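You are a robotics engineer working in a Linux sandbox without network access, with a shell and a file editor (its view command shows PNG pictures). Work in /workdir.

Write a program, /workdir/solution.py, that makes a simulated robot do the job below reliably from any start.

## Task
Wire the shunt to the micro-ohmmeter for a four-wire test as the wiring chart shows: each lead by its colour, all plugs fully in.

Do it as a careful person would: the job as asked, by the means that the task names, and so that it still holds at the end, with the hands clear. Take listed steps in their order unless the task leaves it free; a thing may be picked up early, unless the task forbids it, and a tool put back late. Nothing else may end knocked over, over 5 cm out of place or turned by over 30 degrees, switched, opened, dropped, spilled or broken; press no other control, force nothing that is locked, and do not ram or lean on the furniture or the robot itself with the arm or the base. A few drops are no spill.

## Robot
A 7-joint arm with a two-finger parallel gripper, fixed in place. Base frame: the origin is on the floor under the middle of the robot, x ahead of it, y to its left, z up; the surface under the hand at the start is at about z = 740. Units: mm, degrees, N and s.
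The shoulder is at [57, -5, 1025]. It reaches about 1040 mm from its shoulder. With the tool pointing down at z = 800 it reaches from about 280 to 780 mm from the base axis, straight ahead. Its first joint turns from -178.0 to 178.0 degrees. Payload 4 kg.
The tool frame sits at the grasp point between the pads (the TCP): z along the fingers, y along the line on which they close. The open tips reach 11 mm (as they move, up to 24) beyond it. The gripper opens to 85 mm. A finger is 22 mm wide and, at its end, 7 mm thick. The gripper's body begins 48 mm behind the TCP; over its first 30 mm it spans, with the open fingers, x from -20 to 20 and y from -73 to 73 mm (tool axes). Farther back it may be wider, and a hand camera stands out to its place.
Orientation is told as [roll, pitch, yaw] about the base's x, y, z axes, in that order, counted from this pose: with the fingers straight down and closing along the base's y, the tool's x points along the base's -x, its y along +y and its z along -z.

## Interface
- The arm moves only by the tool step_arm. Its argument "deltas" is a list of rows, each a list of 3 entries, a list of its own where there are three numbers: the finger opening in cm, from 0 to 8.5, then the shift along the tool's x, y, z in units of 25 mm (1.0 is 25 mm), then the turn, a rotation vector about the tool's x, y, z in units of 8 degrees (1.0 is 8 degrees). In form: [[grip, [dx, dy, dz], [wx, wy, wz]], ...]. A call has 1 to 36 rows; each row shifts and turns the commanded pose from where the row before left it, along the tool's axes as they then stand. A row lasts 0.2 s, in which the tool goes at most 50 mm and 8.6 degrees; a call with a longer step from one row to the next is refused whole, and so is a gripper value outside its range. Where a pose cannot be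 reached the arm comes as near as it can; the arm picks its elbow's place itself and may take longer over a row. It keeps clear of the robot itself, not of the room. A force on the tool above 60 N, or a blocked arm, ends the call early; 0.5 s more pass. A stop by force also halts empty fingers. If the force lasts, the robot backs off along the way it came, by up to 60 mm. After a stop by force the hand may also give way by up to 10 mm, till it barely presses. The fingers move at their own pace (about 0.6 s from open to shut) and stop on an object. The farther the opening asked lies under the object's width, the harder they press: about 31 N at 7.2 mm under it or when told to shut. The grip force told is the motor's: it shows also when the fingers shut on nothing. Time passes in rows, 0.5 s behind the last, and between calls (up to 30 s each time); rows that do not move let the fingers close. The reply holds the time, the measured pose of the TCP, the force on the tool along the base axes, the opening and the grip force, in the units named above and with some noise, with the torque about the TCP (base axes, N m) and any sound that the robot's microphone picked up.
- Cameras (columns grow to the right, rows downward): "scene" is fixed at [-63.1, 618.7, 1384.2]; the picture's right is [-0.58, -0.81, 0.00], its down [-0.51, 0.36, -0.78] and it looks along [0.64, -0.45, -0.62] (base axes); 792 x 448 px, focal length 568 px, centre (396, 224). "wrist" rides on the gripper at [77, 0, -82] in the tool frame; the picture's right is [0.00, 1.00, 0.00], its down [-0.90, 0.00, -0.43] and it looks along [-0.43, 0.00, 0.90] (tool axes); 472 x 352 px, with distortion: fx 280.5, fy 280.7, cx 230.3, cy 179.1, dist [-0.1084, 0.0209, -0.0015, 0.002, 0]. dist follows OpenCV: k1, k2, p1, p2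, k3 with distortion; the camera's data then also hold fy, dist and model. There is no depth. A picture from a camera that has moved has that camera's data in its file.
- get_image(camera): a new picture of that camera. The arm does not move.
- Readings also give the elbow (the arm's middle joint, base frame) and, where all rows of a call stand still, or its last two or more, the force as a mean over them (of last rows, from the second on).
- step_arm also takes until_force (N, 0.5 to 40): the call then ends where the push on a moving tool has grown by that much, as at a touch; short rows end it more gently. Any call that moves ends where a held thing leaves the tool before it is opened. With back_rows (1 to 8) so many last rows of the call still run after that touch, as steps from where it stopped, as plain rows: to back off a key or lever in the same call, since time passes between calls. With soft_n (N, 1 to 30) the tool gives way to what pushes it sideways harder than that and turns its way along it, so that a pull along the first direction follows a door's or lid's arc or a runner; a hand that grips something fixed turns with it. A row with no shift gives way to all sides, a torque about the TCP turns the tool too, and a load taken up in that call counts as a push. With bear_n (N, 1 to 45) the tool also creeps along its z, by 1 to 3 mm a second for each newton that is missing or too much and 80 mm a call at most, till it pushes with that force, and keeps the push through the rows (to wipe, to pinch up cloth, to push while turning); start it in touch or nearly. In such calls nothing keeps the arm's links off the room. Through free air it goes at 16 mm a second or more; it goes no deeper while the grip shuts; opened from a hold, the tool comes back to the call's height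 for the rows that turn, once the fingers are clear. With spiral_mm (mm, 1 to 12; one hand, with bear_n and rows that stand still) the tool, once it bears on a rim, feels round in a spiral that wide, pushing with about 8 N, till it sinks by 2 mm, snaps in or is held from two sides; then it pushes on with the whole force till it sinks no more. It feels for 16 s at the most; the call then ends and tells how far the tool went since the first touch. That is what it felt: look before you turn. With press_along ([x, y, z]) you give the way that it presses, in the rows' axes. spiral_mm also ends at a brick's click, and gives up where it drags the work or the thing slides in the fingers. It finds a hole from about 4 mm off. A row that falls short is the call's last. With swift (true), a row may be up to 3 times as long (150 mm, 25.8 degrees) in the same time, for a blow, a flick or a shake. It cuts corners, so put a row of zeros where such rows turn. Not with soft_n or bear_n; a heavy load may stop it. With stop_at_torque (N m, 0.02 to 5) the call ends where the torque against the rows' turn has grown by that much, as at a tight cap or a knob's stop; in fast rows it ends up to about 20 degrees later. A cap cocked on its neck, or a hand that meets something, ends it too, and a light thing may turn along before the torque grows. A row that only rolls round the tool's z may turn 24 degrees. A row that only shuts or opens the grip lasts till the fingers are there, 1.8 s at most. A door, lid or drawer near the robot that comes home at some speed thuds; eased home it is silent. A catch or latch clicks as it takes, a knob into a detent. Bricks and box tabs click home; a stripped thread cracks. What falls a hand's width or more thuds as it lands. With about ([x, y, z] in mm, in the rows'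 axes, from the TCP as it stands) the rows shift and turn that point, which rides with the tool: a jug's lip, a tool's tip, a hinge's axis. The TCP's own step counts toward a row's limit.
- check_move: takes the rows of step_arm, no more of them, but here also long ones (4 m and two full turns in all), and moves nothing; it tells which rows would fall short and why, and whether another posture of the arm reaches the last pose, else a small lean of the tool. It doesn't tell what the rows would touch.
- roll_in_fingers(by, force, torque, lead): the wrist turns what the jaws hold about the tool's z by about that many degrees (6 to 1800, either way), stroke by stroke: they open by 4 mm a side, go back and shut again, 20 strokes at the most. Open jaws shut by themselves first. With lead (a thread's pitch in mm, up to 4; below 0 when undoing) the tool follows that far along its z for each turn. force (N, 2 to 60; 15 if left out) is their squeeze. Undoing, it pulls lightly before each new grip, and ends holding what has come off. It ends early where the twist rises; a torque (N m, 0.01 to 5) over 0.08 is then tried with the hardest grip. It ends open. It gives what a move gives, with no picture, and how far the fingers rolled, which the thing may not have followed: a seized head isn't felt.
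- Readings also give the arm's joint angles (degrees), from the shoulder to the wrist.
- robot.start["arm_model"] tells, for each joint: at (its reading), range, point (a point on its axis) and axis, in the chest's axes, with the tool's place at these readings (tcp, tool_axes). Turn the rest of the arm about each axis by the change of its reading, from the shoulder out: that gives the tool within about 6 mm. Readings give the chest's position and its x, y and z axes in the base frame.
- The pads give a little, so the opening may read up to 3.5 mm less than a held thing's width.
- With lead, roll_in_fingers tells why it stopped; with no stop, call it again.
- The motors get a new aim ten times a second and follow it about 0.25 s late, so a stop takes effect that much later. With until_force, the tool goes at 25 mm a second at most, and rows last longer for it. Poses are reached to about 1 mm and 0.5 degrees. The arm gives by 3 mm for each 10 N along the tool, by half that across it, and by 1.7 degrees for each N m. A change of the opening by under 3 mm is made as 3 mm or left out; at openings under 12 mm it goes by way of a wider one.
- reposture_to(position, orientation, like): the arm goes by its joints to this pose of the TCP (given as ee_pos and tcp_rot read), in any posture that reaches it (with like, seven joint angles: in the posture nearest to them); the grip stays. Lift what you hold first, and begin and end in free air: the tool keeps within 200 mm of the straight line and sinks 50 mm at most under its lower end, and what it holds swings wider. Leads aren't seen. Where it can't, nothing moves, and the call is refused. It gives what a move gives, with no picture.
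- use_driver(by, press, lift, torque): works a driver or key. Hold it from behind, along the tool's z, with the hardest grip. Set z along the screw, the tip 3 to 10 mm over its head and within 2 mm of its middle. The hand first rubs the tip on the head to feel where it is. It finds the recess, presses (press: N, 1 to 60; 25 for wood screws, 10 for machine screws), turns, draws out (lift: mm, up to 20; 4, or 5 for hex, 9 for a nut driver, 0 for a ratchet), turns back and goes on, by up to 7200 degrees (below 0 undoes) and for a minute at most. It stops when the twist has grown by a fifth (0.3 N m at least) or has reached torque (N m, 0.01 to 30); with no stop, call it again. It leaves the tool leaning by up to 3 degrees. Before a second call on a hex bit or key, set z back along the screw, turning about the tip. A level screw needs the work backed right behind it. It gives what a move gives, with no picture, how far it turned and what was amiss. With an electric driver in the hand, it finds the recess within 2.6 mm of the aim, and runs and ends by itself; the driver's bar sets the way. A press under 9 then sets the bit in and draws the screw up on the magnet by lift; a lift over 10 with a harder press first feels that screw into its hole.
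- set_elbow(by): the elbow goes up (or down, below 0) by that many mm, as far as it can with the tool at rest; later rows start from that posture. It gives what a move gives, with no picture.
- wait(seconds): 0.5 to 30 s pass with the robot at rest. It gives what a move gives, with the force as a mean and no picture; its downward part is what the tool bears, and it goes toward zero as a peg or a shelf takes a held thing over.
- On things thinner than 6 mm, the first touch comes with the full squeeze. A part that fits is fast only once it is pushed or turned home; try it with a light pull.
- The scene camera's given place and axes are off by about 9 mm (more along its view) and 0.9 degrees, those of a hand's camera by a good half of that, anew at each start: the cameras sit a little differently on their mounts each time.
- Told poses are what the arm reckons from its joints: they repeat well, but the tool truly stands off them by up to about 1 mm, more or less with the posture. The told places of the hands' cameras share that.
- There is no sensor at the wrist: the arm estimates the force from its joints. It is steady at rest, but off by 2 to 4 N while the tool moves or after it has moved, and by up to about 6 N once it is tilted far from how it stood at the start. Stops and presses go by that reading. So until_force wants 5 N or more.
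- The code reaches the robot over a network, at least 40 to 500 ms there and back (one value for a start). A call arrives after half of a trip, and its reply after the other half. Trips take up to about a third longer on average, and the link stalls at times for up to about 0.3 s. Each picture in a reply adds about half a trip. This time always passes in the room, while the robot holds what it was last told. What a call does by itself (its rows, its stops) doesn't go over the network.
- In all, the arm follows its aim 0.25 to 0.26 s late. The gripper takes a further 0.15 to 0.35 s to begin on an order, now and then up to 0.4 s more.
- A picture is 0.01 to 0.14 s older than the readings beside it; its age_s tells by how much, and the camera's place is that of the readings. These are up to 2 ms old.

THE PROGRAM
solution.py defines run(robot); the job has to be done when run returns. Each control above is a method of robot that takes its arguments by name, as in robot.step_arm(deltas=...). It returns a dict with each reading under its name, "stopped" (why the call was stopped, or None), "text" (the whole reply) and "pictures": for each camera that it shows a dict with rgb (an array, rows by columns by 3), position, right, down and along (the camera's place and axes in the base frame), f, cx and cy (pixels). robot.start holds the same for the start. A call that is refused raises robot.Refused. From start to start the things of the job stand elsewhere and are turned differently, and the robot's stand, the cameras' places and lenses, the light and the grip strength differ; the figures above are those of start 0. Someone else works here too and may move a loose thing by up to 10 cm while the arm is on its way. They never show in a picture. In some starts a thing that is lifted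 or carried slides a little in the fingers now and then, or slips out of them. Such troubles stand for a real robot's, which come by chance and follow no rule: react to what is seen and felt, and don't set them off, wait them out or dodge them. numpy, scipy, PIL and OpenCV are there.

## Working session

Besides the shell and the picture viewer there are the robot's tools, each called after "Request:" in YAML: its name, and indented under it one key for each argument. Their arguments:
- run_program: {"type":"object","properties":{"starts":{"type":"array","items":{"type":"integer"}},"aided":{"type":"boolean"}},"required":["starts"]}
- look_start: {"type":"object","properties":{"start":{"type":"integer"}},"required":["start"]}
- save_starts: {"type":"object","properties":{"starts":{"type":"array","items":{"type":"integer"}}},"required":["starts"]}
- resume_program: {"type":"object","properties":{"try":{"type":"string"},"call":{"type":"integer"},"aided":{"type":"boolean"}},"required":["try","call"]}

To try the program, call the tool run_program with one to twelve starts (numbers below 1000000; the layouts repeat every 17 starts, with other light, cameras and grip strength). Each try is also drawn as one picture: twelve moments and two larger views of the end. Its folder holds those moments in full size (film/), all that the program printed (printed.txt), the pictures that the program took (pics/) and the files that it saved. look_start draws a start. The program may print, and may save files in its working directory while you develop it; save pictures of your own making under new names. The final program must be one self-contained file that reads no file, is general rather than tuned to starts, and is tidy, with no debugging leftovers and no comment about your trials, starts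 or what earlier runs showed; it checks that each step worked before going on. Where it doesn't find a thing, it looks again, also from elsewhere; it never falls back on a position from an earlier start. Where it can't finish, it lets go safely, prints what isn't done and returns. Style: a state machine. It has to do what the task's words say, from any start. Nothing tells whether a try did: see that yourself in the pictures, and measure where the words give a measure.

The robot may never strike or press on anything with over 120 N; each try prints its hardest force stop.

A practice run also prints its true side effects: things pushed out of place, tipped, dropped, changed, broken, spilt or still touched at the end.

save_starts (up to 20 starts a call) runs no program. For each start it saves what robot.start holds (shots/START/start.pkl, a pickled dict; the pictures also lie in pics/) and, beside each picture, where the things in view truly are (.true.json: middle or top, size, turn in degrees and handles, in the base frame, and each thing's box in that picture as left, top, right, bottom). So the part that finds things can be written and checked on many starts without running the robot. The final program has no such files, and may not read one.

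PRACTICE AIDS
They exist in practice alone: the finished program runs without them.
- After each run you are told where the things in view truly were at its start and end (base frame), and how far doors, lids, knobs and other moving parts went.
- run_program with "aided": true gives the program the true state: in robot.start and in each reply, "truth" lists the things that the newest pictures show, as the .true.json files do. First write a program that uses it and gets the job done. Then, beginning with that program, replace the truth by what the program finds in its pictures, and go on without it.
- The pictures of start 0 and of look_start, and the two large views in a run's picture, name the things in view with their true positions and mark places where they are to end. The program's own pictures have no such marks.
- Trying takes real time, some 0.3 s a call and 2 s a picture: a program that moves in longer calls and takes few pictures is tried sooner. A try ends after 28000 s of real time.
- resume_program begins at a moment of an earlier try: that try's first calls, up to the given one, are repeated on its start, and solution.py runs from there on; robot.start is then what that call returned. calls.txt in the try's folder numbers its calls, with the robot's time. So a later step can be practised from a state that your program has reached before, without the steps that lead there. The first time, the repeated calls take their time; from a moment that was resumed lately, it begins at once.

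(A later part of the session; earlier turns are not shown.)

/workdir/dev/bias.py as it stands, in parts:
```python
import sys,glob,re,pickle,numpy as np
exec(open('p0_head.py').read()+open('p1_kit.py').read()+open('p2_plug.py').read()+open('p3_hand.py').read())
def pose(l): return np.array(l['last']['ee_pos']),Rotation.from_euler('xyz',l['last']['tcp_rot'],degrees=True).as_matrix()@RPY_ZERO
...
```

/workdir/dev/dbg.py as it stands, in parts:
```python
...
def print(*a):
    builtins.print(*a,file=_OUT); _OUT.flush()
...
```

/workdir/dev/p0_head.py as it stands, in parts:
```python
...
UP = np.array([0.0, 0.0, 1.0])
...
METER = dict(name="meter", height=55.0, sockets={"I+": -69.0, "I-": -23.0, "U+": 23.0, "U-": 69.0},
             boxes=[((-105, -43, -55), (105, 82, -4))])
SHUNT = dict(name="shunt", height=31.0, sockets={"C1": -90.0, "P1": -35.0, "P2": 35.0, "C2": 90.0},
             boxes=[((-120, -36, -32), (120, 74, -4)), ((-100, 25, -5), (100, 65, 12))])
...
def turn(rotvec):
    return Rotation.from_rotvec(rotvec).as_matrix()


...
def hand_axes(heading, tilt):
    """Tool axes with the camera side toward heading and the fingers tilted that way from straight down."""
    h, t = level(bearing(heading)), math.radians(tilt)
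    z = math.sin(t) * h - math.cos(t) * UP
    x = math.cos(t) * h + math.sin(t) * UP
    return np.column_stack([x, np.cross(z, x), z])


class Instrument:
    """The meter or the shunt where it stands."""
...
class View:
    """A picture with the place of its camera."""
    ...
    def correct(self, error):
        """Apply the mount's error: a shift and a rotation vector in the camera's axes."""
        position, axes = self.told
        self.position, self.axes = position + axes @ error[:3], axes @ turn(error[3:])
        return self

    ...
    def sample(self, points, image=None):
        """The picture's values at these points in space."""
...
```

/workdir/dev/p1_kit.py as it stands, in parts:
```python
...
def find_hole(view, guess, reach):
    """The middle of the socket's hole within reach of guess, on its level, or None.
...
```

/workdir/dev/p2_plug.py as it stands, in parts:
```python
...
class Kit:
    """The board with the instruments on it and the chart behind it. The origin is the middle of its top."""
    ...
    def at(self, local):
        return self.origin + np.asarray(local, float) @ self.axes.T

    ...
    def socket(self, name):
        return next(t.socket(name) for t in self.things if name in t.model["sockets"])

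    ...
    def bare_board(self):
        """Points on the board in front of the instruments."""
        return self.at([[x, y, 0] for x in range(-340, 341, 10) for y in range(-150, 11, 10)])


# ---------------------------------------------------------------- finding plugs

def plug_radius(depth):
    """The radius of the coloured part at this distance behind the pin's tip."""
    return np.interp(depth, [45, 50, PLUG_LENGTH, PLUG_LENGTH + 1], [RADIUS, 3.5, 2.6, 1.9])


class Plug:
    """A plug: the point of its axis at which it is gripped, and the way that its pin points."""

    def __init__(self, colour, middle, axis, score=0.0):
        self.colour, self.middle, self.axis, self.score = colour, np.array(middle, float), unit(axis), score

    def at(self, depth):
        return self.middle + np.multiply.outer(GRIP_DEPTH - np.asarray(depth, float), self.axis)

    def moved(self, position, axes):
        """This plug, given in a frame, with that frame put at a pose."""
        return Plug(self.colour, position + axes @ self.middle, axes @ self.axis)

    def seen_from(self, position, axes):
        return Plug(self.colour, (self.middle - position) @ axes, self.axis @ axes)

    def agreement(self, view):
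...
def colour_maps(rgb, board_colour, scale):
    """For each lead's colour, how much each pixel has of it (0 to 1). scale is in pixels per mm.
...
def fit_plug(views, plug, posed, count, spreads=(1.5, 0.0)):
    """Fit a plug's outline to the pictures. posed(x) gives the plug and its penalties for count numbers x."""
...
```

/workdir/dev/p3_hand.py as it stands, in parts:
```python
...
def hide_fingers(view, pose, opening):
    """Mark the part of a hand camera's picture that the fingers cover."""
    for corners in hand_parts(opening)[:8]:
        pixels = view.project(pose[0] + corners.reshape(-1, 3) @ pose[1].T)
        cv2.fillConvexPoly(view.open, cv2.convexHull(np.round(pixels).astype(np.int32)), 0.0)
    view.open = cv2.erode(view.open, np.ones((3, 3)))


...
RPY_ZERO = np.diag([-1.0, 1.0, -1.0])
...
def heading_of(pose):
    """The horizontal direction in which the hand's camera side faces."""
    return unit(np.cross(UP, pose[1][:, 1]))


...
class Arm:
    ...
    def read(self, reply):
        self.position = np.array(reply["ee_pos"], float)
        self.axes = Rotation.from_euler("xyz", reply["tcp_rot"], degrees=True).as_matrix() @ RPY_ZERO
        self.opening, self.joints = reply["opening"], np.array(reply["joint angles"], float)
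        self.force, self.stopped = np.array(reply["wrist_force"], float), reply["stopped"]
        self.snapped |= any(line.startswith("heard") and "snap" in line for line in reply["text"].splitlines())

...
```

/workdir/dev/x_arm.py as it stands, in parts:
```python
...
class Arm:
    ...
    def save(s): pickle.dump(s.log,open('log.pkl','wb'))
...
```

```bash
cd /workdir/dev; cat p4_job.py; cat dbg.py
```

```text
# ---------------------------------------------------------------- the job

# The wiring chart, in an order in which few cords hang over a socket that is still to be filled.
CHART = [("black", "I-"), ("black", "C2"), ("yellow", "U+"), ("yellow", "P1"),
         ("blue", "P2"), ("red", "C1"), ("blue", "U-"), ("red", "I+")]

CAMERA_IN_TOOL, CAMERA_LOOKS = np.array([77.0, 0.0, -82.0]), unit([-0.43, 0.0, 0.9])
LEAN = 45.0              # the hand's tilt on taking a plug; it tilts as far the other way to push it in
OPEN = 24.0              # the fingers' opening round a plug
TRAVEL_Z = TABLE_Z + 210  # clear of all leads
MOST_SETBACKS = 8        # for one socket
MOST_STEPS = 600


def camera_pose(target, distance, heading, tilt):
    """The hand's pose in which its camera looks at target from that distance."""
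    axes = hand_axes(heading, tilt)
    return target - axes @ (distance * CAMERA_LOOKS + CAMERA_IN_TOOL), axes


def at_travel_height(pose):
    return raised(pose, max(0.0, TRAVEL_Z - pose[0][2]))


class Job:
    """A state machine: each state is a method that does one step, checks it and names the next state.

    A step that fails raises Trouble, which leads to the state recover.
    """

    def __init__(self, robot):
        self.robot, self.arm = robot, Arm(robot)
        self.hand = hand_points(OPEN)
        self.mount_error = np.zeros(6)
        self.kit = self.board_colour = None
        self.surveyed = False
        self.seated = {}
        self.setbacks = collections.Counter()
        self.colour = self.socket = None
        self.overview, self.views, self.lying, self.doubted = None, [], [], []
        self.plug, self.flat = None, True
        self.way = self.heading = self.place = self.held = None
        self.standing, self.presses = False, 0  # a plug stands in the socket but isn't home yet
        self.felt = set()

    def run(self):
        state = "find_kit"
        for _ in range(MOST_STEPS):
            note("==", state, self.colour, self.socket)
            try:
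                state = getattr(self, state)()
            except Trouble as trouble:
                print("%s: %s" % (state, trouble))
                self.setbacks[self.socket] += 1
                state = "recover" if state != "finish" and self.setbacks[self.socket] < 2 * MOST_SETBACKS else None
            if state is None:
                break
        if self.arm.grip < OPEN:
            self.arm.set_grip(OPEN)
        missing = ["%s lead to %s" % pair for pair in CHART if pair[1] not in self.seated]
        print("Not done: " + ", ".join(missing) if missing else "All eight plugs are in.")

    # ---- looking

    def picture(self):
        view = View(self.robot.get_image(camera="wrist")["pictures"]["wrist"]).correct(self.mount_error)
        hide_fingers(view, self.arm.pose, self.arm.opening)
        if self.kit:
            points = self.kit.bare_board()
            points = points[view.shows(points) & (view.sample(points, view.open) > 0.5)]
            if len(points) > 100 and view.axes[2, 2] < -0.75:
                self.board_colour = np.percentile(view.sample(points), 60, axis=0)
            if self.board_colour is not None:
                scale = view.focal[0] / max(view.position[2] - self.kit.z, 120)
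                view.colours = colour_maps(view.rgb, self.board_colour, scale)
        return view

    def route(self, pose):
        """The empty hand's way to a pose, over everything on the board."""
        return [at_travel_height(self.arm.pose), at_travel_height(pose), pose]

    def look_down(self, target, distance):
        """A picture of target from as straight above as the arm can get."""
        arm = self.arm
        arm.grip = 85
        for tilt in (25.5, 12, 40, 0, -12):
            for heading in [self.kit.back, target] if self.kit else [target]:
                route = self.route(camera_pose(target, distance, heading, tilt))
                if arm.can_follow(route):
                    arm.go(*route)
                    if arm.position[2] > TRAVEL_Z + 40:
                        arm.straighten(arm.pose)
                    return self.picture()
        raise Trouble("the camera can't get over its target")

    def go_home(self):
        """Lift the hand high over the table, facing away from the robot, with the elbow up."""
        arm = self.arm
        arm.go(raised(arm.pose, max(10.0, TRAVEL_Z + 70 - arm.position[2])))
        ahead = level(bearing(arm.position))
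        arm.straighten((450 * ahead + (TRAVEL_Z + 130) * UP, hand_axes(ahead, 10)))

    def withdraw(self):
        """Open the hand and take it back and up, feeling for a lead that has caught on it."""
        arm = self.arm
        arm.set_grip(max(arm.grip, OPEN))
        self.held = None
        arm.follow([arm.shifted(-45 * arm.axes[:, 2])], mm=5, until_force=12)
        for aside in (-heading_of(arm.pose), arm.axes[:, 1], -arm.axes[:, 1], heading_of(arm.pose)):
            if arm.position[2] > TRAVEL_Z - 5 or arm.follow([at_travel_height(arm.pose)], mm=10, until_force=12):
                return
            note("snag", arm.position, arm.force)
            arm.follow([arm.shifted(-15 * UP), arm.shifted(60 * aside - 15 * UP)], mm=5, until_force=12)
        raise Trouble("the hand is caught")

    # ---- finding the kit

    def find_kit(self):
        """The fixed camera tells roughly where to look; failing that, the hand's camera sweeps the table."""
        self.go_home()
        self.kit = None
        scene = View(self.robot.get_image(camera="scene")["pictures"]["scene"])
        seen = [find_instrument(scene, model, self.arm.position, 750) for model in (SHUNT, METER)]
        sweep = [500 * level(angle) + TABLE_Z * UP for angle in np.radians([0, 40, -40, 80, -80])]
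        for target in [thing.beside() for thing in seen if thing] + sweep:
            for _ in range(2):
                try:
                    view = self.look_down(target, 380)
                except Trouble:
                    break
                things = [find_instrument(view, model, target, 450) for model in (METER, SHUNT)]
                if all(things) and abs(wrapped(things[0].yaw - things[1].yaw)) < 0.6:
                    self.kit = Kit(*things)
                    return "survey"
                if not any(things):
                    break
                target = (things[1] or things[0]).beside()
        raise Trouble("the meter and the shunt aren't in view")

    def survey(self):
        """Measure the sockets, and how the hand's camera sits on its mount, from several sides."""
        kit, sightings = self.kit, []
        right, back, things = kit.right, kit.back, kit.things
        meter, shunt = (thing.origin for thing in things)
        between = (meter + shunt) / 2
        for shot in [(meter, 170, back, 25), (meter + 30 * right, 190, right, -10), (between, 220, right - back / 2, -15),
                     (shunt, 200, right + back, 10), (shunt, 190, back, 40), (shunt - 20 * right, 200, -right, -10),
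                     (between, 220, -right - back / 2, -15)]:
            if not self.arm.can_follow([camera_pose(*shot)]):
                continue
            self.arm.go(camera_pose(*shot))
            view = self.picture()
            for index, thing in enumerate(things):
                for name in thing.model["sockets"]:
                    hole = find_hole(view, thing.socket(name), 12)
                    if hole is not None:
                        sightings.append((view, index, name, view.project(hole)))
            self.mount_error, things, misfits = calibrate(sightings, things)
        sightings = [sighting for sighting, misfit in zip(sightings, misfits) if misfit < 1.5] if sightings else []
        if min(sum(sighting[1] == index for sighting in sightings) for index in (0, 1)) < 6:
            raise Trouble("too few sockets were seen")
        self.mount_error, things, misfits = calibrate(sightings, things)
        self.kit, self.surveyed = Kit(*things), True
        note("survey", len(sightings), np.median(misfits), misfits.max(), self.mount_error[:3], self.kit.origin)
        return "choose"

    # ---- finding a plug

    def choose(self):
        """The next connection. One that keeps failing waits till the others are made."""
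        todo = [pair for pair in CHART if pair[1] not in self.seated and self.setbacks[pair[1]] < MOST_SETBACKS]
        if not todo:
            return "inspect"
        self.colour, self.socket = min(todo, key=lambda pair: self.setbacks[pair[1]] >= MOST_SETBACKS / 2)
        return "find_plug"

    def loose_plugs(self, view, colour, height):
        kit = self.kit
        return [p for p in find_plugs(view, colour, kit.at([0, -40, height]), 450) if p.score > 0.55
                and kit.distance(np.linspace(p.middle, view.position, 60), self.seated.values()).min() > 2
                and not any(d.colour == colour and np.linalg.norm(d.middle - p.middle) < 12 for d in self.doubted)]

    def find_plug(self):
        kit = self.kit
        for spot in ([0, -85, 0], [-60, 40, 0], [-220, -50, 0], [220, -50, 0], [100, 40, 0]):
            try:
                view = self.overview = self.look_down(kit.at(spot), 380)
            except Trouble:
                continue
            self.lying = []
            for colour in view.colours:
                plugs = self.loose_plugs(view, colour, RADIUS)
                for height in (35, 60) if colour == self.colour else ():
                    plugs = plugs or self.loose_plugs(view, colour, height)
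                self.lying += plugs[:2 - sum(p.colour == colour for p in self.seated.values())]
            note("lying", [(p.colour[:3], kit.local(p.middle)[:2].round(), p.score) for p in self.lying])
            mine = [p for p in self.lying if p.colour == self.colour]
            mine.sort(key=lambda p: 0.01 * kit.local(p.middle)[1] - min(self.room([grasp_pose(p, LEAN)], p), 3))
            if mine:
                self.plug = mine[self.setbacks[self.socket] // 2 % len(mine)]
                return "measure_plug"
        self.doubted = []
        raise Trouble("no loose %s plug in view" % self.colour)

    def measure_plug(self):
        rough = self.plug
        aside = np.cross(UP, unit(rough.axis))
        self.views = [self.look_down(rough.middle - 25 * self.kit.back + side * 60 * aside, 260) for side in (-1, 1)]
        plug = self.settle(place_along_ray(self.overview, self.views, rough, self.kit.z))
        if plug.score < 0.5:
            self.doubted.append(rough)
            raise Trouble("no %s plug is where one seemed to be" % self.colour)
        self.lying = [plug if p is rough else p for p in self.lying]
        self.plug = plug
        return "plan"

    def settle(self, plug):
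        """Fit the plug to the close pictures; one that is nearly level on what is under it lies flat."""
        plug = fit_free_plug(self.views, plug)
        rest = self.kit.floor(plug.middle) + RADIUS
        self.flat = -4 < plug.middle[2] - rest < 1.8 and abs(plug.axis[2]) < 0.1
        note("free fit", plug.at(28.5), plug.axis @ self.kit.axes, plug.score, self.flat)
        return fit_flat_plug(self.views, plug, rest) if self.flat else plug

    # ---- planning

    def room(self, poses, plug):
        """How far the hand and what it holds, at these poses, stay from everything but that plug."""
        others = [p for p in self.lying + list(self.seated.values()) if p is not plug]
        points = np.vstack([self.hand, self.held.at(np.arange(-3, PLUG_LENGTH, 4))]) if self.held else self.hand
        return min(self.kit.distance(position + points @ axes.T, others).min() for position, axes in poses)

    def over_socket(self, held, heading, height):
        """The hand's pose that puts the held plug upright with its tip that high over the socket."""
        axes = hand_axes(heading, -math.degrees(math.atan2(held.axis[0], held.axis[2])))
        return self.kit.socket(self.socket) + height * UP - axes @ held.at(0), axes

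    def carry_path(self, start, held, heading):
        """From where the plug lay to a pose over the socket, coming from the front."""
        over = self.over_socket(held, heading, 45)
        near_instruments = self.kit.local(start[0])[1] > 0
        return [raised(start, 90 if near_instruments else 50), (over[0] - 70 * self.kit.back, over[1]), over]

    def plan(self):
        """Find a heading from which the plug, taken as it lies, can be pushed into its socket."""
        kit, plug = self.kit, self.plug
        self.way = (LEAN, 0, 1)
        grasp = grasp_pose(plug, *self.way)
        note("room", self.room([grasp], plug), math.degrees(swing(grasp)))
        if self.room([grasp], plug) > 2:
            held = plug.seen_from(*grasp)
            angles = np.roll([45, 35, 55, 25, 65], -self.setbacks[self.socket]).tolist() + [-45, -35, -55]
            for angle in np.radians(angles) * (-1 if swing(grasp) > 0 else 1):
                self.heading = math.sin(angle) * kit.right - math.cos(angle) * kit.back
                seated = self.over_socket(held, self.heading, -PIN)
                path = self.route(grasp) + self.carry_path(grasp, held, self.heading) + [seated]
                if self.room([seated], plug) > 3 and self.arm.can_follow(path):
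                    return "take"
        return "plan_shift"

    def plan_shift(self):
        """The plug can't be taken as it must be held: plan to lay it elsewhere first."""
        kit, plug = self.kit, self.plug
        ways = [(tilt, roll, side) for roll in (0, 8, -8, 14, -14) for tilt in (45, 30, 0) for side in (1, -1)]
        ways = [way for way in ways if self.room([grasp_pose(plug, *way)], plug) > 2]
        places = [Plug(plug.colour, kit.at([x, y, RADIUS]), side * kit.right)
                  for x in range(-160, 161, 10) for y in range(-130, -9, 10) for side in (1, -1)]
        places.sort(key=lambda p: np.linalg.norm(p.at(PLUG_LENGTH + 60) - plug.at(PLUG_LENGTH + 60))
                    + np.linalg.norm(p.middle - plug.middle))
        clutter = sum(values for colour, values in self.overview.colours.items() if colour != plug.colour)
        for place in places[:400] if ways else ():
            area = place.at(np.arange(0, 60, 2))[:, None] + np.arange(-22, 23, 2)[:, None] * kit.back
            if self.overview.sample(area, clutter).mean() > 0.02 or self.room([grasp_pose(place, LEAN)], plug) < 8:
                continue
            for way in ways:
                here, there = grasp_pose(plug, *way), grasp_pose(place, *way)
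                if self.room([there], plug) > 3 and self.arm.can_follow(self.route(here) + [raised(there, 20)]):
                    self.way, self.place, self.heading = way, there, None
                    note("shift", way, kit.local(place.middle), place.axis @ kit.axes)
                    return "take"
        raise Trouble("no way to take the %s plug" % plug.colour)

    # ---- moving a plug

    def holds_plug(self):
        return self.arm.grip == 0 and 2 * RADIUS - 3.5 < self.arm.opening < 2 * RADIUS + 2

    def take(self):
        arm = self.arm
        arm.grip = OPEN
        arm.go(*self.route(raised(grasp_pose(self.plug, *self.way), 35)))
        self.views.append(self.picture())
        note("still", self.plug.agreement(self.views[-1]))
        if self.plug.agreement(self.views[-1]) < 0.3:
            raise Trouble("the plug is no longer where it lay")
        plug = self.settle(self.plug)
        grasp = grasp_pose(plug, *self.way)
        if not arm.follow([raised(grasp, 8)], mm=5, until_force=10):
            raise Trouble("something is in the hand's way")
        touched = not arm.follow([raised(grasp, -6 if self.flat else 0)], mm=1.5, until_force=6)
        note("touch", arm.position - grasp[0], touched)
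        if touched:
            arm.nudge(0.9 * UP)
        arm.set_grip(0)
        held = plug.seen_from(*arm.pose)
        self.held = Plug(plug.colour, held.middle * [1, 0, 1], held.axis * [1, 0, 1])
        note("held", arm.opening, self.held.at(0), self.held.moved(*arm.pose).agreement(self.picture()))
        if not self.holds_plug():
            raise Trouble("the fingers didn't close on the plug alone")
        if self.heading is None:
            return "lay_down"
        self.place = arm.pose
        return "carry"

    def lay_down(self):
        arm = self.arm
        low = max(arm.position[2], self.place[0][2])
        for lift in (18, 45, 80):
            path = [raised(pose, low + lift - pose[0][2]) for pose in (arm.pose, self.place)]
            if self.room(in_steps(path, 15, 10), self.plug) > 2:
                break
        arm.go(*path, mm=12, degrees=6)
        arm.follow([raised(self.place, 8)], mm=5, until_force=10)
        if arm.touch_down(14):
            arm.nudge(0.9 * UP)
        self.picture()
        self.withdraw()
        self.doubted = []
        return "choose"

    def carry(self):
        arm = self.arm
        arm.go(*self.carry_path(arm.pose, self.held, self.heading), mm=20, degrees=6)
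        view = self.picture()
        if not self.holds_plug():
            raise Trouble("the plug has slipped out")
        socket = self.kit.socket(self.socket)
        hole = find_hole(view, socket, 5)
        note("over", self.held.moved(*arm.pose).agreement(view), None if hole is None else (hole - socket) @ hand_axes(self.heading, 0))
        return "enter"

    # ---- pushing it in

    def tip_height(self):
        return (self.held.moved(*self.arm.pose).at(0) - self.kit.socket(self.socket))[2]

    def enter(self):
        """Lower the pin into the hole; where it lands on the rim, feel round for the hole."""
        arm = self.arm
        near = self.over_socket(self.held, self.heading, 6)
        if not arm.follow([near], mm=5, until_force=10):
            raise Trouble("something is in the way over " + self.socket)
        arm.go(near)
        note("near", self.held.moved(*arm.pose).agreement(self.picture()))
        arm.snapped = False
        arm.touch_down(22)
        note("entry", self.tip_height(), arm.force, arm.snapped)
        if self.tip_height() > -3:
            arm.step(arm.rest_rows(10), bear_n=18, spiral_mm=5, press_along=(-UP @ arm.axes).tolist())
            note("spiral", self.tip_height(), arm.force, arm.stopped, arm.snapped)
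            if not arm.stopped or self.tip_height() > -3:
                raise Trouble("the pin didn't find the hole of " + self.socket)
        return "push"

    def push(self):
        arm = self.arm
        arm.press(force=30, depth=self.tip_height() + PIN + 4)
        note("push", self.tip_height(), arm.force, arm.snapped)
        self.picture()
        if arm.snapped:
            return "release"
        if not (self.holds_plug() and arm.is_held_sideways()):
            raise Trouble("the pin isn't in " + self.socket)
        self.standing, self.presses, self.held = True, 0, None
        arm.set_grip(OPEN)
        arm.go(arm.shifted(12 * UP), self.over_shoulder(self.heading), mm=10, degrees=6)
        return "press_home"

    def over_shoulder(self, heading):
        """The upright hand's pose with its fingertips round the boot of a plug that stands in the socket."""
        return self.kit.socket(self.socket) + (44 + FINGER_REACH) * UP, hand_axes(heading, 0)

    def return_to_plug(self):
        arm = self.arm
        arm.grip = 40
        for heading in (self.kit.right, -self.kit.right, self.kit.back):
            pose = self.over_shoulder(heading)
            if arm.can_follow(self.route(pose)):
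                arm.go(*self.route(raised(pose, 60)))
                if arm.follow([pose], mm=5, until_force=10):
                    return "press_home"
                break
        raise Trouble("the hand can't get to the plug in " + self.socket)

    def press_home(self):
        """The barrel may slide in the fingers before it is home, so bear on its shoulder from straight above."""
        arm = self.arm
        arm.set_grip(9)
        if not arm.touch_down(24):
            self.standing = False
            self.seated.pop(self.socket, None)
            raise Trouble("no plug stands in " + self.socket)
        arm.set_grip(0)
        note("shoulder", arm.position[2] - FINGER_REACH - self.kit.socket(self.socket)[2], arm.opening)
        arm.press(force=47, depth=PIN)
        note("pressed", arm.position[2] - FINGER_REACH - self.kit.socket(self.socket)[2], arm.opening, arm.snapped)
        self.picture()
        self.presses += 1
        if arm.snapped or self.socket in self.seated:
            return "release"
        if self.presses >= 2:
            return "pull_out"
        raise Trouble("the plug didn't snap into " + self.socket)

    def pull_out(self):
        """Something keeps the plug from going home: take it out, to begin again."""
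        arm = self.arm
        held = self.plug.seen_from(*grasp_pose(self.plug, LEAN))
        grasp = self.over_socket(held, self.heading, 4 - PIN)
        arm.set_grip(OPEN)
        arm.go(arm.shifted(10 * UP), raised(grasp, 15), mm=10, degrees=6)
        arm.follow([grasp], mm=3, until_force=10)
        arm.set_grip(0)
        if not (self.holds_plug() and arm.follow([arm.shifted(45 * UP)], mm=3, until_force=25)):
            raise Trouble("the plug doesn't come out of " + self.socket)
        self.standing, self.held = False, held
        return "lay_down"

    def release(self):
        self.seated[self.socket] = Plug(self.colour, self.kit.socket(self.socket) + (GRIP_DEPTH - PIN) * UP, -UP)
        self.standing, self.doubted = False, []
        self.withdraw()
        return "choose"

    # ---- ending

    def recover(self):
        """Put down what the hand holds and take the connection up again."""
        setbacks = self.setbacks[self.socket]
        if self.held and self.holds_plug() and setbacks <= MOST_SETBACKS + 2:
            return "lay_down"
        self.withdraw()
        self.go_home()
        if self.standing and setbacks < MOST_SETBACKS:
            return "return_to_plug"
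        self.standing = False
        if self.surveyed:
            return "choose"
        return "find_kit" if setbacks < 3 else "finish"

    def inspect(self):
        """Look at all plugs once more. One that doesn't show in its socket is felt for."""
        kit, views = self.kit, []
        self.arm.grip = 85
        for thing, side in zip(np.repeat(kit.things, 2), (-1, 1, 1, -1)):
            route = self.route(camera_pose(thing.origin, 270, side * kit.right + 0.3 * kit.back, -10))
            if self.arm.can_follow(route):
                self.arm.go(*route)
                views.append(self.picture())
        note("inspect", [(name, [barrel_share(view, plug, self.board_colour) for view in views]) for name, plug in self.seated.items()])
        for socket, plug in self.seated.items():
            if socket not in self.felt and not any(barrel_share(view, plug, self.board_colour) > 0.6 for view in views):
                self.felt.add(socket)
                self.colour, self.socket = plug.colour, socket
                return "return_to_plug"
        return "finish"

    def finish(self):
        self.go_home()
        if self.kit: self.look_down(self.kit.at([0, -20, 0]), 380)  # DEV
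        return None


def run(robot):
    Job(robot).run()

# ---- development shim
import pickle, traceback
np.set_printoptions(suppress=True, precision=2, linewidth=250)
import builtins
_OUT=open('trace.txt','w')
def print(*a):
    builtins.print(*a,file=_OUT); _OUT.flush()
_LOG=[]; _CUR={'state':'','job':None}
def _f(a):
    if isinstance(a,(float,np.floating)): return round(float(a),2)
    if isinstance(a,np.ndarray): return np.round(a.astype(float),2).tolist()
    if isinstance(a,(list,tuple)): return [_f(x) for x in a]
    return a
def note(*a):
    if a[0]=='==': _CUR['state']=' '.join(str(x) for x in a[1:4])
    print(*[_f(x) for x in a], '@%d'%_CUR.get('n',0) if a[0]=='==' else '')
class _Spy:
    def __init__(s,robot): s._r=robot; s.start=robot.start; s.Refused=robot.Refused; s.last=robot.start
    def __getattr__(s,name):
        fn=getattr(s._r,name)
        def call(**k):
            _CUR['n']=_CUR.get('n',0)+1
            r=fn(**k)
            if name=='check_move':
                if 'short' in r['text']: print('   check:',r['text'][:160].replace('\n',' '))
            elif name=='get_image':
                cam=k['camera']; job=_CUR['job']
                e=dict(tag=_CUR['state'],cam=cam,pic=r['pictures'][cam],truth=r.get('truth'),last={a:b for a,b in s.last.items() if a not in('pictures','truth')},n=_CUR['n'])
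                if job is not None:
                    e['err']=job.mount_error.copy(); e['things']=job.kit and [(t.origin,t.yaw) for t in job.kit.things]; e['board']=job.board_colour
                    e['held']=job.held and (job.held.middle,job.held.axis); e['plug']=job.plug and (job.plug.middle,job.plug.axis)
                _LOG.append(e)
                if r.get('truth') and job is not None and job.held is not None and s.last['opening']<16 and cam=='wrist':
                    p,R=job.arm.pose; T=[t for t in r['truth'] if t['name']==job.colour+' banana plug']
                    if T:
                        t=min(T,key=lambda t:np.linalg.norm(t['centre']-p)); print('   pic',len(_LOG)-1,'true-believed',_f((t['centre']-p)@R-job.held.at(28.5)),'tilt',t['tilt'])
            else:
                s.last=r
                x=[l for l in r['text'].split('chest axes')[-1].split('\n')[1:] if 'as much as was asked' not in l]
                if x: print('   ',name,x)
                J=np.array(r['joint angles'])
                if r['elbow'][2]<1060 or np.abs(J[[4,6]]).max()>173: print('    posture',np.round(J).astype(int).tolist(),r['elbow'])
            return r
        return call
_init=Job.__init__
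def _init2(self,robot): _init(self,robot); _CUR['job']=self
Job.__init__=_init2
_run=run
def run(robot):
    try: _run(_Spy(robot))
    except Exception: print(traceback.format_exc()[-900:]); builtins.print(_CUR['state'],traceback.format_exc()[-200:])
    finally:
        j=_CUR['job']; builtins.print(len(j.seated),dict(j.setbacks)); pickle.dump(_LOG,open('log.pkl','wb'))
```

```bash
cd /workdir/dev; cat summ.py; cat ent.py; ls /workdir/runs | tail -30; ls /workdir/pics | head -30
```

```text
import sys,glob,re,pickle,numpy as np
for d in sorted(glob.glob(f'/workdir/runs/{sys.argv[1]}*')):
    T=open(d+'/trace.txt').read().split('\n'); cur=''; out=[]; n={}
    for l in T:
        if l.startswith('=='): w=l.split(); cur=' '.join(w[2:]); n[w[1]]=n.get(w[1],0)+1
        elif re.match(r'^[a-z_]+: |snag|Traceback|Not done',l): out.append(f'   [{cur}] {l[:120]}')
        elif l.startswith('spiral') or l.startswith('pressed') : out.append(f'   [{cur}] {l[:50]}')
        elif l.startswith('over') and float(l.split()[1])<0.5: out.append(f'   [{cur}] {l[:50]}')
        elif 'heard' in l and 'snap' not in l: out.append(f'   [{cur}] {l[:90]}')
        elif 'true-believed' in l and cur and last.split()[1] in('carry','take','enter'):
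            v=eval(l[l.index('['):l.index(']')+1])
            if np.linalg.norm(v)>3.5: out.append(f'   [{cur}] {last.split()[1]} {l}')
        if l.startswith('=='): last=l
    print(d.split('/')[-1],'takes',n.get('take'),'lay',n.get('lay_down'),'home',n.get('press_home'),'felt',n.get('return_to_plug'))
    print('\n'.join(out[:int(sys.argv[2]) if len(sys.argv)>2 else 10])) if out else None
import sys,glob,re,pickle,numpy as np
for d in sorted(glob.glob(f'/workdir/runs/{sys.argv[1]}*')):
    T=open(d+'/trace.txt').read().split('\n'); L=pickle.load(open(d+'/log.pkl','rb')); o=[]
    for i,l in enumerate(T):
        if l.startswith('near') and 'true-bel' in T[i-1]:
            v=np.array(eval(T[i-1][T[i-1].index('['):T[i-1].index(']')+1])); tilt=T[i-1].split()[-1]
            e=[x for x in T[i:i+4] if x.startswith('entry')]
            k=int(T[i-1].split()[1])
            if e: o.append('%s(%.1f %.1f %.1f t%s|%.0f)'%(L[k]['tag'].split()[2],(v[0]-v[2])/1.414,v[1],(v[0]+v[2])/1.414,tilt,float(e[0].split()[1])))
    print(d[-7:],*o)
003_start3
004_start3
005_start3
006_start3
007_start3
008_start1
008_start2
008_start4
008_start6
008_start7
008_start8
009_start8
010_start7
011_start7
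012_start7
013_start1
013_start2
014_start0
014_start10
014_start11
014_start12
014_start13
014_start14
014_start15
014_start5
014_start6
014_start9
015_start5
016_start5
017_start10
a.png
b.png
scenes0.png
scenes1.png
scenes2.png
wrists.png
```

View /workdir/start0/pics/000_wrist.png

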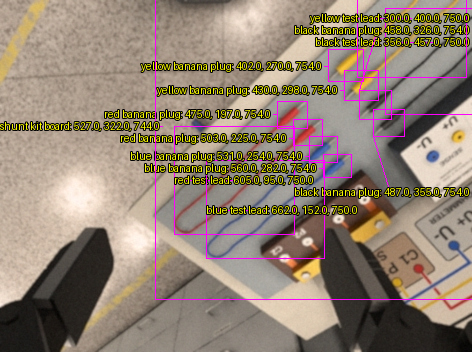

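```bash
cd /workdir/dev; cp p4_job.py old/p4_job_v3.py; cp p3_hand.py old/p3_hand_v3.py; python3 ent.py 014; python3 summ.py 014 6 | cut -c1-170
```

```text
_start0 I-(-0.3 -0.1 1.6 t1|-4) C2(-0.5 0.0 1.6 t1|-4) U+(-0.1 -0.6 0.7 t0|-4) P1(-0.1 -0.1 1.4 t3|-8) P2(-0.7 0.5 -0.6 t1|-6) C1(-0.0 0.6 -0.6 t0|-6) U-(-0.0 -0.1 -0.8 t1|-10) I+(-0.2 -0.4 -0.6 t0|-5)
start10 I-(0.0 -0.4 1.0 t0|-0) C2(-0.0 0.1 1.1 t3|-10) U+(0.3 -0.0 0.5 t3|-10) P1(-0.1 -0.1 0.7 t1|-0) P2(-0.4 0.2 -0.1 t0|-2) C1(0.5 0.3 -0.7 t1|-7) U-(-0.2 -0.4 -0.4 t0|-5) I+(0.3 0.3 0.1 t1|-10)
start11 I-(-0.1 0.2 0.7 t1|-11) C2(0.4 0.3 0.9 t2|1) C2(-0.1 0.2 1.2 t1|2) U+(-0.6 -0.1 0.3 t1|-6) P1(-0.2 0.4 0.0 t1|-6) P2(1.3 -0.1 0.8 t2|0) C1(1.1 -0.1 0.7 t0|-7) U-(0.5 0.1 0.7 t1|1) I+(0.3 0.2 0.9 t1|-8)
start12 I-(0.3 -0.2 -1.5 t1|-6) C2(0.0 -0.2 -1.0 t0|-3) U+(0.0 0.3 -0.7 t3|-2) P1(0.7 -0.1 -0.6 t1|-8) P2(0.7 0.0 1.9 t1|-6) C1(0.1 0.2 2.2 t1|-4) U-(-0.1 0.4 2.1 t1|1) I+(-0.0 -0.5 1.7 t1|-4)
start13 I-(-0.4 0.6 1.1 t0|-6) C2(-0.3 0.5 1.2 t1|-6) U+(0.1 0.9 1.1 t1|-6) P1(-0.6 -0.1 0.1 t1|-6) P2(0.9 0.5 0.3 t0|-12) C1(0.2 0.4 0.6 t0|-7) U-(0.4 0.5 -0.2 t0|-5) I+(0.7 0.2 -0.5 t0|-12)
start14 I-(0.4 0.4 -0.3 t1|-12) C2(0.1 -0.1 -0.2 t1|-7) U+(-0.4 0.4 -0.3 t1|-6) P1(0.0 0.8 -0.9 t1|-5) P2(0.6 -0.3 1.8 t1|-6) C1(0.2 -0.3 1.2 t1|-3) U-(-0.2 -0.4 1.5 t0|-5) I+(-0.1 -0.8 0.9 t1|-11)
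start15 I-(-0.5 -0.1 0.6 t1|-4) C2(-0.3 -0.5 0.5 t1|-10) U+(-0.6 -0.1 0.7 t2|-11) P1(-1.2 0.0 -0.1 t0|-5) P2(-0.1 0.5 -0.3 t1|-7) C1(0.4 0.2 0.5 t0|-6)
_start5 I-(0.5 -0.2 1.8 t0|-4) C2(0.8 0.2 1.9 t2|-10) U+(1.1 -0.2 2.1 t3|-4) P1(0.6 -0.0 1.4 t4|-9) P2(0.3 -0.1 -1.6 t1|-6) C1(0.7 -1.0 -1.2 t4|-1) C1(1.2 -0.6 -0.1 t6|-1) U-(-0.0 0.3 -0.9 t1|-7) I+(1.0 0.2 -0.2 t4|-11)
_start6 I-(-0.1 0.1 -0.3 t1|-6) C2(-0.1 -0.5 -0.6 t1|-2) U+(0.2 -0.2 -1.0 t1|-5) P1(0.5 0.2 -0.2 t1|-1) P2(0.7 0.4 0.9 t1|-4) C1(0.2 -0.0 1.0 t1|-10) U-(0.5 0.4 0.6 t1|-4) I+(0.1 0.4 -0.3 t1|-11)
_start9 I-(0.3 0.3 1.4 t4|-5) C2(0.0 -0.1 0.7 t1|-4) U+(0.3 -0.2 0.4 t0|-1) P1(0.4 0.0 1.0 t1|-1) P2(-0.3 0.0 0.7 t1|-1) C1(0.5 0.2 0.8 t1|-11) U-(-0.3 0.1 0.9 t1|-11) I+(-0.1 -0.6 1.3 t1|-5)
014_start0 takes 10 lay 2 home 1 felt 2
   [black C2 @396] return_to_plug: the hand can't get to the plug in C2
   [blue P2 @414] pressed 31.48 8.0 True 
014_start10 takes 9 lay 1 home None felt None
   [black I- @47] spiral -11.72 [-3.1, 2.1, 1.2] stopped in row 10: 
   [yellow P1 @175] spiral -11.53 [-3.3, 1.9, 1.0] stopped in row 10: 
   [blue P2 @210] spiral -17.38 [-2.5, 0.0, 2.7] stopped in row 10: 
014_start11 takes 14 lay 6 home 1 felt 1
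   [black C2 @106] spiral -6.07 [-0.3, -2.2, -0.5] stopped in row 10:
   [black C2 @111] push: the pin isn't in C2
   [black C2 @208] spiral -11.9 [1.6, 1.8, 0.1] stopped in row 10: it
   [blue P2 @317] spiral -11.09 [0.8, -1.0, 1.3] stopped in row 10: 
   [blue U- @391] spiral -11.48 [0.8, 0.2, 0.0] stopped in row 10: i
   [red C1 @524] pressed 31.16 9.0 True 
014_start12 takes 10 lay 2 home None felt None
   [black C2 @110] spiral -17.71 [2.1, 0.8, 3.5] stopped in row 10: i
   [yellow U+ @140] spiral -13.49 [1.0, 1.7, 2.9] stopped in row 10: i
   [blue U- @283] spiral -10.73 [2.2, 1.2, 2.2] stopped in row 10: i
014_start13 takes 9 lay 1 home 1 felt None
   [blue U- @315] pressed 31.45 7.9 True 
014_start14 takes 11 lay 3 home 6 felt 5
   [red C1 @277] pressed 31.45 7.9 True 
   [black I- @434] pressed 29.83 8.8 True 
   [yellow U+ @453] pressed 31.13 7.9 True 
   [red C1 @472] pressed 33.95 7.2 True 
   [blue U- @491] pressed 31.03 7.9 True 
   [red I+ @510] pressed 31.03 7.9 True 
014_start15 takes 83 lay 77 home None felt None
   [blue U- @2264] Not done: blue lead to U-, red lead to I+
014_start5 takes 10 lay 3 home None felt None
   [black C2 @107] over 0.47 [-0.02, -0.19, 0.0] 
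   [red C1 @252] spiral -9.54 [0.7, 0.2, 2.6] stopped in row 10: it
   [red C1 @257] push: the pin isn't in C1
   [red C1 @298] spiral -11.29 [2.9, 0.2, -1.1] stopped in row 10: 
   [red C1 @303] push: the pin isn't in C1
   [red C1 @326] find_plug: no loose red plug in view
014_start6 takes 9 lay 1 home None felt None
   [black C2 @110] spiral -17.24 [0.8, 0.9, 3.7] stopped in row 10: i
   [yellow P1 @182] spiral -13.23 [-0.1, -0.3, 2.6] stopped in row 10:
014_start9 takes 10 lay 2 home None felt None
   [black I- @31] measure_plug: no black plug is where one seemed to be
   [black C2 @85] measure_plug: no black plug is where one seemed to be
   [yellow U+ @179] spiral -16.84 [-1.1, -0.9, 1.4] stopped in row 10:
   [yellow P1 @210] spiral -11.63 [-1.0, 0.0, -0.8] stopped in row 10:
   [blue P2 @246] spiral -12.31 [-1.4, -2.9, 1.0] stopped in row 10:
```

```bash
cd /workdir/dev; python3 - <<'E'
import pickle,glob,numpy as np,json
L=pickle.load(open('/workdir/runs/014_start11/log.pkl','rb'))
seen={}
for e in L:
    for t in e['truth'] or []:
        if 'plug' in t['name'] or 'lead' in t['name']: continue
        seen.setdefault(t['name'],[]).append({k:(np.round(v,2).tolist() if isinstance(v,np.ndarray) else v) for k,v in t.items() if k not in('box','name','boxes')})
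for k,v in seen.items(): print(k,len(v),str(v[0])[:330],'\n    ',str(v[-1])[:200])
E
grep -h '^over' /workdir/runs/014*/trace.txt | awk '{print $2,$3,$4}' | tr '\n' ';' | cut -c1-2500
```

```text
shunt kit board 120 {'centre': [523.0, 307.0, 744.0], 'size': [720.0, 320.0, 8.0], 'yaw': -43.0, 'tilt': 0, 'foot_top_z': [740.0, 748.0]} 
     {'centre': [523.0, 306.0, 744.0], 'size': [720.0, 320.0, 8.0], 'yaw': -43.0, 'tilt': 0, 'foot_top_z': [740.0, 748.0]}
micro-ohmmeter 119 {'centre': [485.0, 463.0, 775.0], 'size': [210.0, 125.0, 55.0], 'yaw': -43.0, 'tilt': 0, 'foot_top_z': [748.0, 803.0]} 
     {'centre': [485.0, 463.0, 775.0], 'size': [210.0, 125.0, 55.0], 'yaw': -43.0, 'tilt': 0, 'foot_top_z': [748.0, 803.0]}
mounted shunt 119 {'centre': [689.0, 271.0, 770.0], 'size': [240.0, 110.0, 44.0], 'yaw': -43.0, 'tilt': 0, 'foot_top_z': [748.0, 792.0]} 
     {'centre': [689.0, 271.0, 770.0], 'size': [240.0, 110.0, 44.0], 'yaw': -43.0, 'tilt': 0, 'foot_top_z': [748.0, 792.0]}
wiring chart 111 {'centre': [732.0, 485.0, 873.0], 'size': [420.0, 193.0, 265.0], 'yaw': -45.0, 'tilt': 0, 'foot_top_z': [740.0, 1005.0]} 
     {'centre': [732.0, 485.0, 873.0], 'size': [420.0, 193.0, 265.0], 'yaw': -45.0, 'tilt': 0, 'foot_top_z': [740.0, 1005.0]}
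0.58 [0.0, 0.03,;0.57 [1.09, 0.14,;0.73 [-0.1, -0.19,;0.7 [0.19, 0.14,;0.73 [-0.43, -0.77,;0.72 [-0.02, -0.15,;0.71 [0.2, 0.05,;0.73 [-0.17, 0.02,;0.76 [0.34, 0.22,;0.59 [0.28, 0.11,;0.79 [-0.06, 0.12,;0.77 [0.01, -0.04,;0.77 [0.15, -0.12,;0.77 [0.11, 0.02,;0.75 None ;0.76 [-0.59, 0.06,;0.66 [-0.1, 0.06,;0.56 [-0.83, -0.11,;0.72 [-0.89, 0.54,;0.78 [-0.27, 0.06,;0.79 [-0.61, -0.05,;0.79 [-0.69, 0.45,;0.77 [0.39, 0.2,;0.78 [-0.69, 0.2,;0.78 [-0.1, 0.2,;0.58 [-0.43, -0.1,;0.65 [0.23, 0.1,;0.75 [-0.14, -0.02,;0.73 [-0.07, 0.08,;0.74 [-0.31, 0.21,;0.75 [-0.07, -0.28,;0.74 [-0.36, -0.09,;0.73 [-0.5, -0.2,;0.68 [-0.24, -0.17,;0.76 [-0.12, -0.3,;0.74 [0.38, -0.02,;0.73 [0.0, -0.07,;0.79 [-0.21, -0.18,;0.79 [-0.11, 0.45,;0.79 None ;0.76 [0.67, 0.18,;0.68 [0.75, 0.12,;0.75 [-0.12, -0.26,;0.79 [0.39, -0.04,;0.78 [-0.09, -0.26,;0.75 [-0.41, -0.22,;0.77 [0.35, -0.05,;0.78 [0.62, -0.18,;0.76 [0.81, 0.01,;0.69 [0.07, 0.03,;0.75 [0.58, -0.26,;0.76 [-0.19, -0.01,;0.74 [0.55, -0.01,;0.73 [0.28, -0.58,;0.76 [-0.18, -0.26,;0.73 [-0.02, 0.18,;0.47 [-0.02, -0.19,;0.78 [-0.17, -0.07,;0.78 [-0.06, -0.01,;0.79 [-0.53, -0.39,;0.77 [0.15, 0.28,;0.76 [0.06, 0.2,;0.79 None ;0.76 [-0.37, 0.17,;0.64 [-0.58, 0.16,;0.74 [0.46, -0.18,;0.75 [-0.23, 0.08,;0.72 [0.13, -0.03,;0.72 [-0.12, -0.21,;0.73 [-0.64, -0.35,;0.73 [-0.77, 0.04,;0.74 [-0.85, -0.03,;0.59 [-0.65, -0.04,;0.62 [-0.31, -0.37,;0.75 [-0.15, -0.29,;0.72 [-0.96, -0.7,;0.77 [-0.46, -0.34,;0.76 [0.39, -0.2,;0.76 None ;0.76 [0.02, -0.1,;
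```

```bash
cd /workdir/dev; python3 - <<'E'
import pickle,glob,numpy as np,json
for d in sorted(glob.glob('/workdir/runs/01[34]*')):
    L=pickle.load(open(d+'/log.pkl','rb'))
    seen={}
    for e in L:
        for t in e['truth'] or []:
            if t['name'] in('shunt kit board','micro-ohmmeter','mounted shunt'): seen.setdefault(t['name'],set()).add((*np.round(t['centre'][:2]).astype(int).tolist(),t['yaw']))
    th=[e['things'] for e in L if e.get('things')][-1]
    (m,my),(s,sy)=th; c,sn=np.cos(sy),np.sin(sy); v=m-s
    print(d[-7:],[len(v_) for v_ in seen.values()], sorted(seen['shunt kit board'])[:3],np.round([v[0]*c+v[1]*sn,-v[0]*sn+v[1]*c,v[2],np.degrees(my-sy)],1))
E
```

```text
_start1 [1, 1, 2] [(388, 302, -46.0)] [-2.799e+02 -2.900e+00  2.380e+01 -1.000e-01]
_start2 [1, 1, 1] [(406, 349, -45.0)] [-279.8   -3.    24.1    0. ]
_start0 [1, 1, 1] [(527, 322, -45.0)] [-279.8   -2.7   24.    -0. ]
start10 [1, 1, 1] [(454, 317, -46.0)] [-279.9   -3.    23.7    0. ]
start11 [2, 1, 1] [(523, 306, -43.0), (523, 307, -43.0)] [-280.    -3.1   24.2   -0. ]
start12 [1, 1, 2] [(482, 355, -46.0)] [-280.1   -2.9   23.9    0. ]
start13 [1, 1, 1] [(417, 267, -45.0)] [-280.1   -3.    24.2    0. ]
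start14 [2, 1, 1] [(505, 388, -45.0), (505, 389, -45.0)] [-280.    -3.2   24.4    0. ]
start15 [2, 2, 1] [(476, 221, -46.0), (477, 221, -46.0)] [-2.80e+02 -2.90e+00  2.38e+01 -1.00e-01]
_start5 [1, 1, 2] [(461, 377, -46.0)] [-280.    -2.7   24.    -0. ]
_start6 [1, 1, 1] [(436, 315, -44.0)] [-279.9   -2.8   23.6    0. ]
_start9 [2, 2, 2] [(508, 322, -45.0), (508, 323, -45.0)] [-279.9   -3.4   24.2   -0. ]
```

```bash
cd /workdir/dev; cat > lib.py <<'E'
import pickle,glob,numpy as np
src=''.join(open(f'/workdir/dev/{n}.py').read() for n in('p0_head','p1_kit','p2_plug','p3_hand','p4_job'))
def note(*a): pass
exec(src)
np.set_printoptions(suppress=True,precision=2,linewidth=200)
def load(d): return pickle.load(open(d+'/log.pkl','rb'))
def pose_of(e): return np.array(e['last']['ee_pos'],float), Rotation.from_euler('xyz',e['last']['tcp_rot'],degrees=True).as_matrix()@RPY_ZERO
def kit_of(e): return Kit(*[Instrument(m,o,y) for m,(o,y) in zip((METER,SHUNT),e['things'])])
def view_of(e):
    v=View(e['pic']).correct(e['err']); hide_fingers(v,pose_of(e),e['last']['opening'])
    if e['board'] is not None: v.colours=colour_maps(v.rgb,e['board'],v.focal[0]/max(v.position[2]-748,120))
    return v
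E
cat > e6.py <<'E'
from lib import *
rows=[]
for d in sorted(glob.glob('/workdir/runs/014*')):
    for i,e in enumerate(load(d)):
        if e['tag'].startswith('carry') and e['held']:
            col,sock=e['tag'].split()[1:3]; v=view_of(e); p,R=pose_of(e); kit=kit_of(e)
            pl=Plug(col,*e['held']).moved(p,R); H=hand_axes(heading_of((p,R)),0)
            T=min([t for t in e['truth'] if t['name']==col+' banana plug'],key=lambda t:np.linalg.norm(t['centre']-p))
            tb=(T['centre']-pl.at(28.5))@H*[1,1,-1]
            hole=find_hole(v,kit.socket(sock),6); ho=(hole-kit.socket(sock))@H if hole is not None else np.full(3,np.nan)
            f1=fit_plug([v],pl,lambda x:(Plug(col,pl.middle+x[0]*UP,pl.axis),0.03*x),1)
            h=H[:,0]
            f3=fit_plug([v],pl,lambda x:(Plug(col,pl.middle+x[0]*UP+x[1]*h,pl.axis+x[2]/20*h),0.03*x),3)
            rows.append([int(d.split('start')[1]),col=='black',*tb,*ho[:2],(f1.middle-pl.middle)[2],f1.score,(f3.at(28.5)-pl.at(28.5))@h,np.degrees(f3.axis@h),T['tilt']])
r=np.array(rows,float); np.save('e6.npy',r)
ok=~np.isnan(r[:,5]); print(len(r),ok.sum())
print('along corr',np.corrcoef(r[ok,2],r[ok,5])[0,1],'lat',np.corrcoef(r[ok,3],r[ok,6])[0,1])
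print('axial: true sd',r[:,4].std(),'mean',r[:,4].mean(),'resid',(r[:,7]-r[:,4]).mean(),(r[:,7]-r[:,4]).std(),np.abs(r[:,7]-r[:,4]).max(),'score min',np.sort(r[:,8])[:5])
for b in(0,1):
    m=r[:,1]==b; print(b,(r[m,7]-r[m,4]).mean(),(r[m,7]-r[m,4]).std(),'f3 along',r[m,9].mean(),r[m,9].std(),'ang',r[m,10].mean(),r[m,10].std())
E
python3 e6.py
```

```text
80 76
along corr -0.11515949225178655 lat 0.10672517403448818
axial: true sd 0.9257037321543372 mean -0.39478972772152615 resid -0.5555623185557849 0.6039153557929501 1.9331693099278482 score min [0.57 0.59 0.61 0.61 0.62]
0 -0.5633854982406428 0.5952889637204762 f3 along -8.088679198445732 19.92400529795892 ang -8.987949211966674 10.51698030205916
1 -0.5335829089649938 0.6269949714250338 f3 along -9.17133447173899 18.702571166127818 ang -0.6156117896183969 13.412181348284603
```

```bash
cd /workdir/dev; python3 - <<'E'
s=open('p2_plug.py').read()
s=s.replace('''        return self.at([[x, y, 0] for x in range(-340, 341, 10) for y in range(-150, 11, 10)])
''','''        return self.at([[x, y, 0] for x in range(-340, 341, 10) for y in range(-150, 11, 10)])

    def moved(self, shift, yaw=0.0):
        return Kit(*(Instrument(t.model, self.origin + shift + turn(yaw * UP) @ (t.origin - self.origin), t.yaw + yaw)
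                     for t in self.things))

    def tops(self, view, margin=0):
        """The instruments' tops as if seen from straight above, at 2 mm to a pixel."""
        tops = []
        for thing in self.things:
            low, high = np.array(thing.model["boxes"][0]) + [[-margin, -margin, 0], [margin, margin, 0]]
            x, y = np.meshgrid(np.arange(low[0], high[0], 2), np.arange(low[1], high[1], 2))
            tops.append(view.sample(thing.at(np.stack([x, y, np.full_like(x, high[2])], -1))))
        return tops

    def match(self, view, tops):
        """Where near its old place the kit shows these tops best: how well (up to 1), the shift and the turn."""
        margin, found = 130, []
        for yaw in np.radians(np.arange(-36, 37, 1.5)):
            turned = self.moved(0, yaw)
            scores = np.mean([cv2.matchTemplate(wide, top, cv2.TM_CCOEFF_NORMED)
                              for wide, top in zip(turned.tops(view, margin), tops)], 0)
            _, score, _, corner = cv2.minMaxLoc(scores)
            found.append((score, turned.axes[:, :2] @ (2 * np.array(corner) - margin), yaw))
        return max(found, key=lambda f: f[0])
''')
open('p2_plug.py','w').write(s)
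E
cat > e7.py <<'E'
from lib import *
import time
rng=np.random.default_rng(0)
for d in sorted(glob.glob('/workdir/runs/014*')):
    tops=None; out=[]
    L=[e for e in load(d) if e['tag'].startswith(('find_plug','finish'))]
    for e in L[:14]+L[-1:]:
        v=view_of(e); kit=kit_of(e)
        if tops is None: tops=kit.tops(v); continue
        sh=np.array([*rng.uniform(-70,70,2),0]); yaw=rng.uniform(-.4,.4)
        fake=kit.moved(sh,yaw); t=time.time(); sc,s,y=fake.match(v,tops); dt=time.time()-t; k2=fake.moved(s,y)
        err=max(np.linalg.norm(k2.socket(n)-kit.socket(n)) for _,n in CHART)
        z=np.mean([cv2.matchTemplate(a,b,cv2.TM_CCOEFF_NORMED).max() for a,b in zip(kit.tops(v),tops)])
        z5=np.mean([cv2.matchTemplate(a,b,cv2.TM_CCOEFF_NORMED).max() for a,b in zip(kit.moved(6*kit.right).tops(v),tops)])
        out.append('%.2f/%.2f/%.2f:%.1f'%(z,z5,sc,err))
    print(d[-7:],'%.1fs'%dt,*out[::2],out[-1])
E
python3 e7.py
```

```text
_start0 0.8s 0.93/0.63/0.90:0.9 0.84/0.56/0.81:2.4 0.79/0.54/0.78:1.2 0.75/0.52/0.69:4.4 0.72/0.50/0.71:1.4 0.68/0.47/0.68:1.2 0.68/0.47/0.68:1.2
start10 0.7s 0.93/0.61/0.88:2.0 0.84/0.55/0.75:4.2 0.79/0.52/0.74:2.7 0.74/0.49/0.66:3.1 0.66/0.44/0.62:2.8 0.66/0.44/0.64:3.9
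start11 0.7s 0.94/0.62/0.87:2.8 0.85/0.57/0.82:1.6 0.84/0.57/0.83:1.7 0.85/0.56/0.78:3.0 0.80/0.53/0.78:1.0 0.73/0.49/0.73:0.8 0.74/0.50/0.71:2.2 0.69/0.45/0.69:0.9
start12 0.7s 0.94/0.65/0.92:1.5 0.86/0.58/0.84:1.7 0.81/0.56/0.78:2.3 0.76/0.53/0.75:1.3 0.74/0.51/0.69:3.3 0.69/0.49/0.69:0.9 0.69/0.49/0.69:0.9
start13 0.7s 0.93/0.64/0.87:2.9 0.83/0.56/0.84:1.2 0.80/0.55/0.79:1.2 0.74/0.51/0.73:1.6 0.67/0.45/0.64:4.6 0.67/0.45/0.66:0.9
start14 0.7s 0.91/0.56/0.88:2.2 0.83/0.50/0.81:1.4 0.76/0.46/0.73:1.2 0.71/0.43/0.67:1.2 0.68/0.41/0.64:1.6 0.67/0.40/0.59:2.9 0.67/0.40/0.59:2.9
start15 0.7s 0.90/0.58/0.80:3.2 0.81/0.52/0.71:3.2 0.76/0.49/0.72:2.3 0.71/0.45/0.64:3.4 0.72/0.46/0.67:2.5 0.70/0.45/0.68:2.2 0.74/0.48/0.72:0.9 0.72/0.48/0.70:1.5
_start5 0.7s 0.94/0.62/0.92:1.6 0.82/0.54/0.73:3.5 0.78/0.51/0.72:2.7 0.75/0.49/0.67:2.5 0.73/0.48/0.68:2.4 0.66/0.41/0.67:2.1 0.66/0.41/0.67:2.1
_start6 0.7s 0.92/0.61/0.85:2.3 0.83/0.53/0.82:0.8 0.77/0.50/0.71:2.4 0.71/0.46/0.63:3.3 0.64/0.41/0.63:1.2 0.64/0.41/0.63:0.8
_start9 0.8s 1.00/0.70/0.98:1.3 0.93/0.65/0.91:2.4 0.84/0.59/0.83:1.0 0.80/0.55/0.79:1.2 0.73/0.49/0.71:2.5 0.71/0.50/0.68:3.4 0.62/0.41/0.58:3.7 0.62/0.41/0.58:3.7
```

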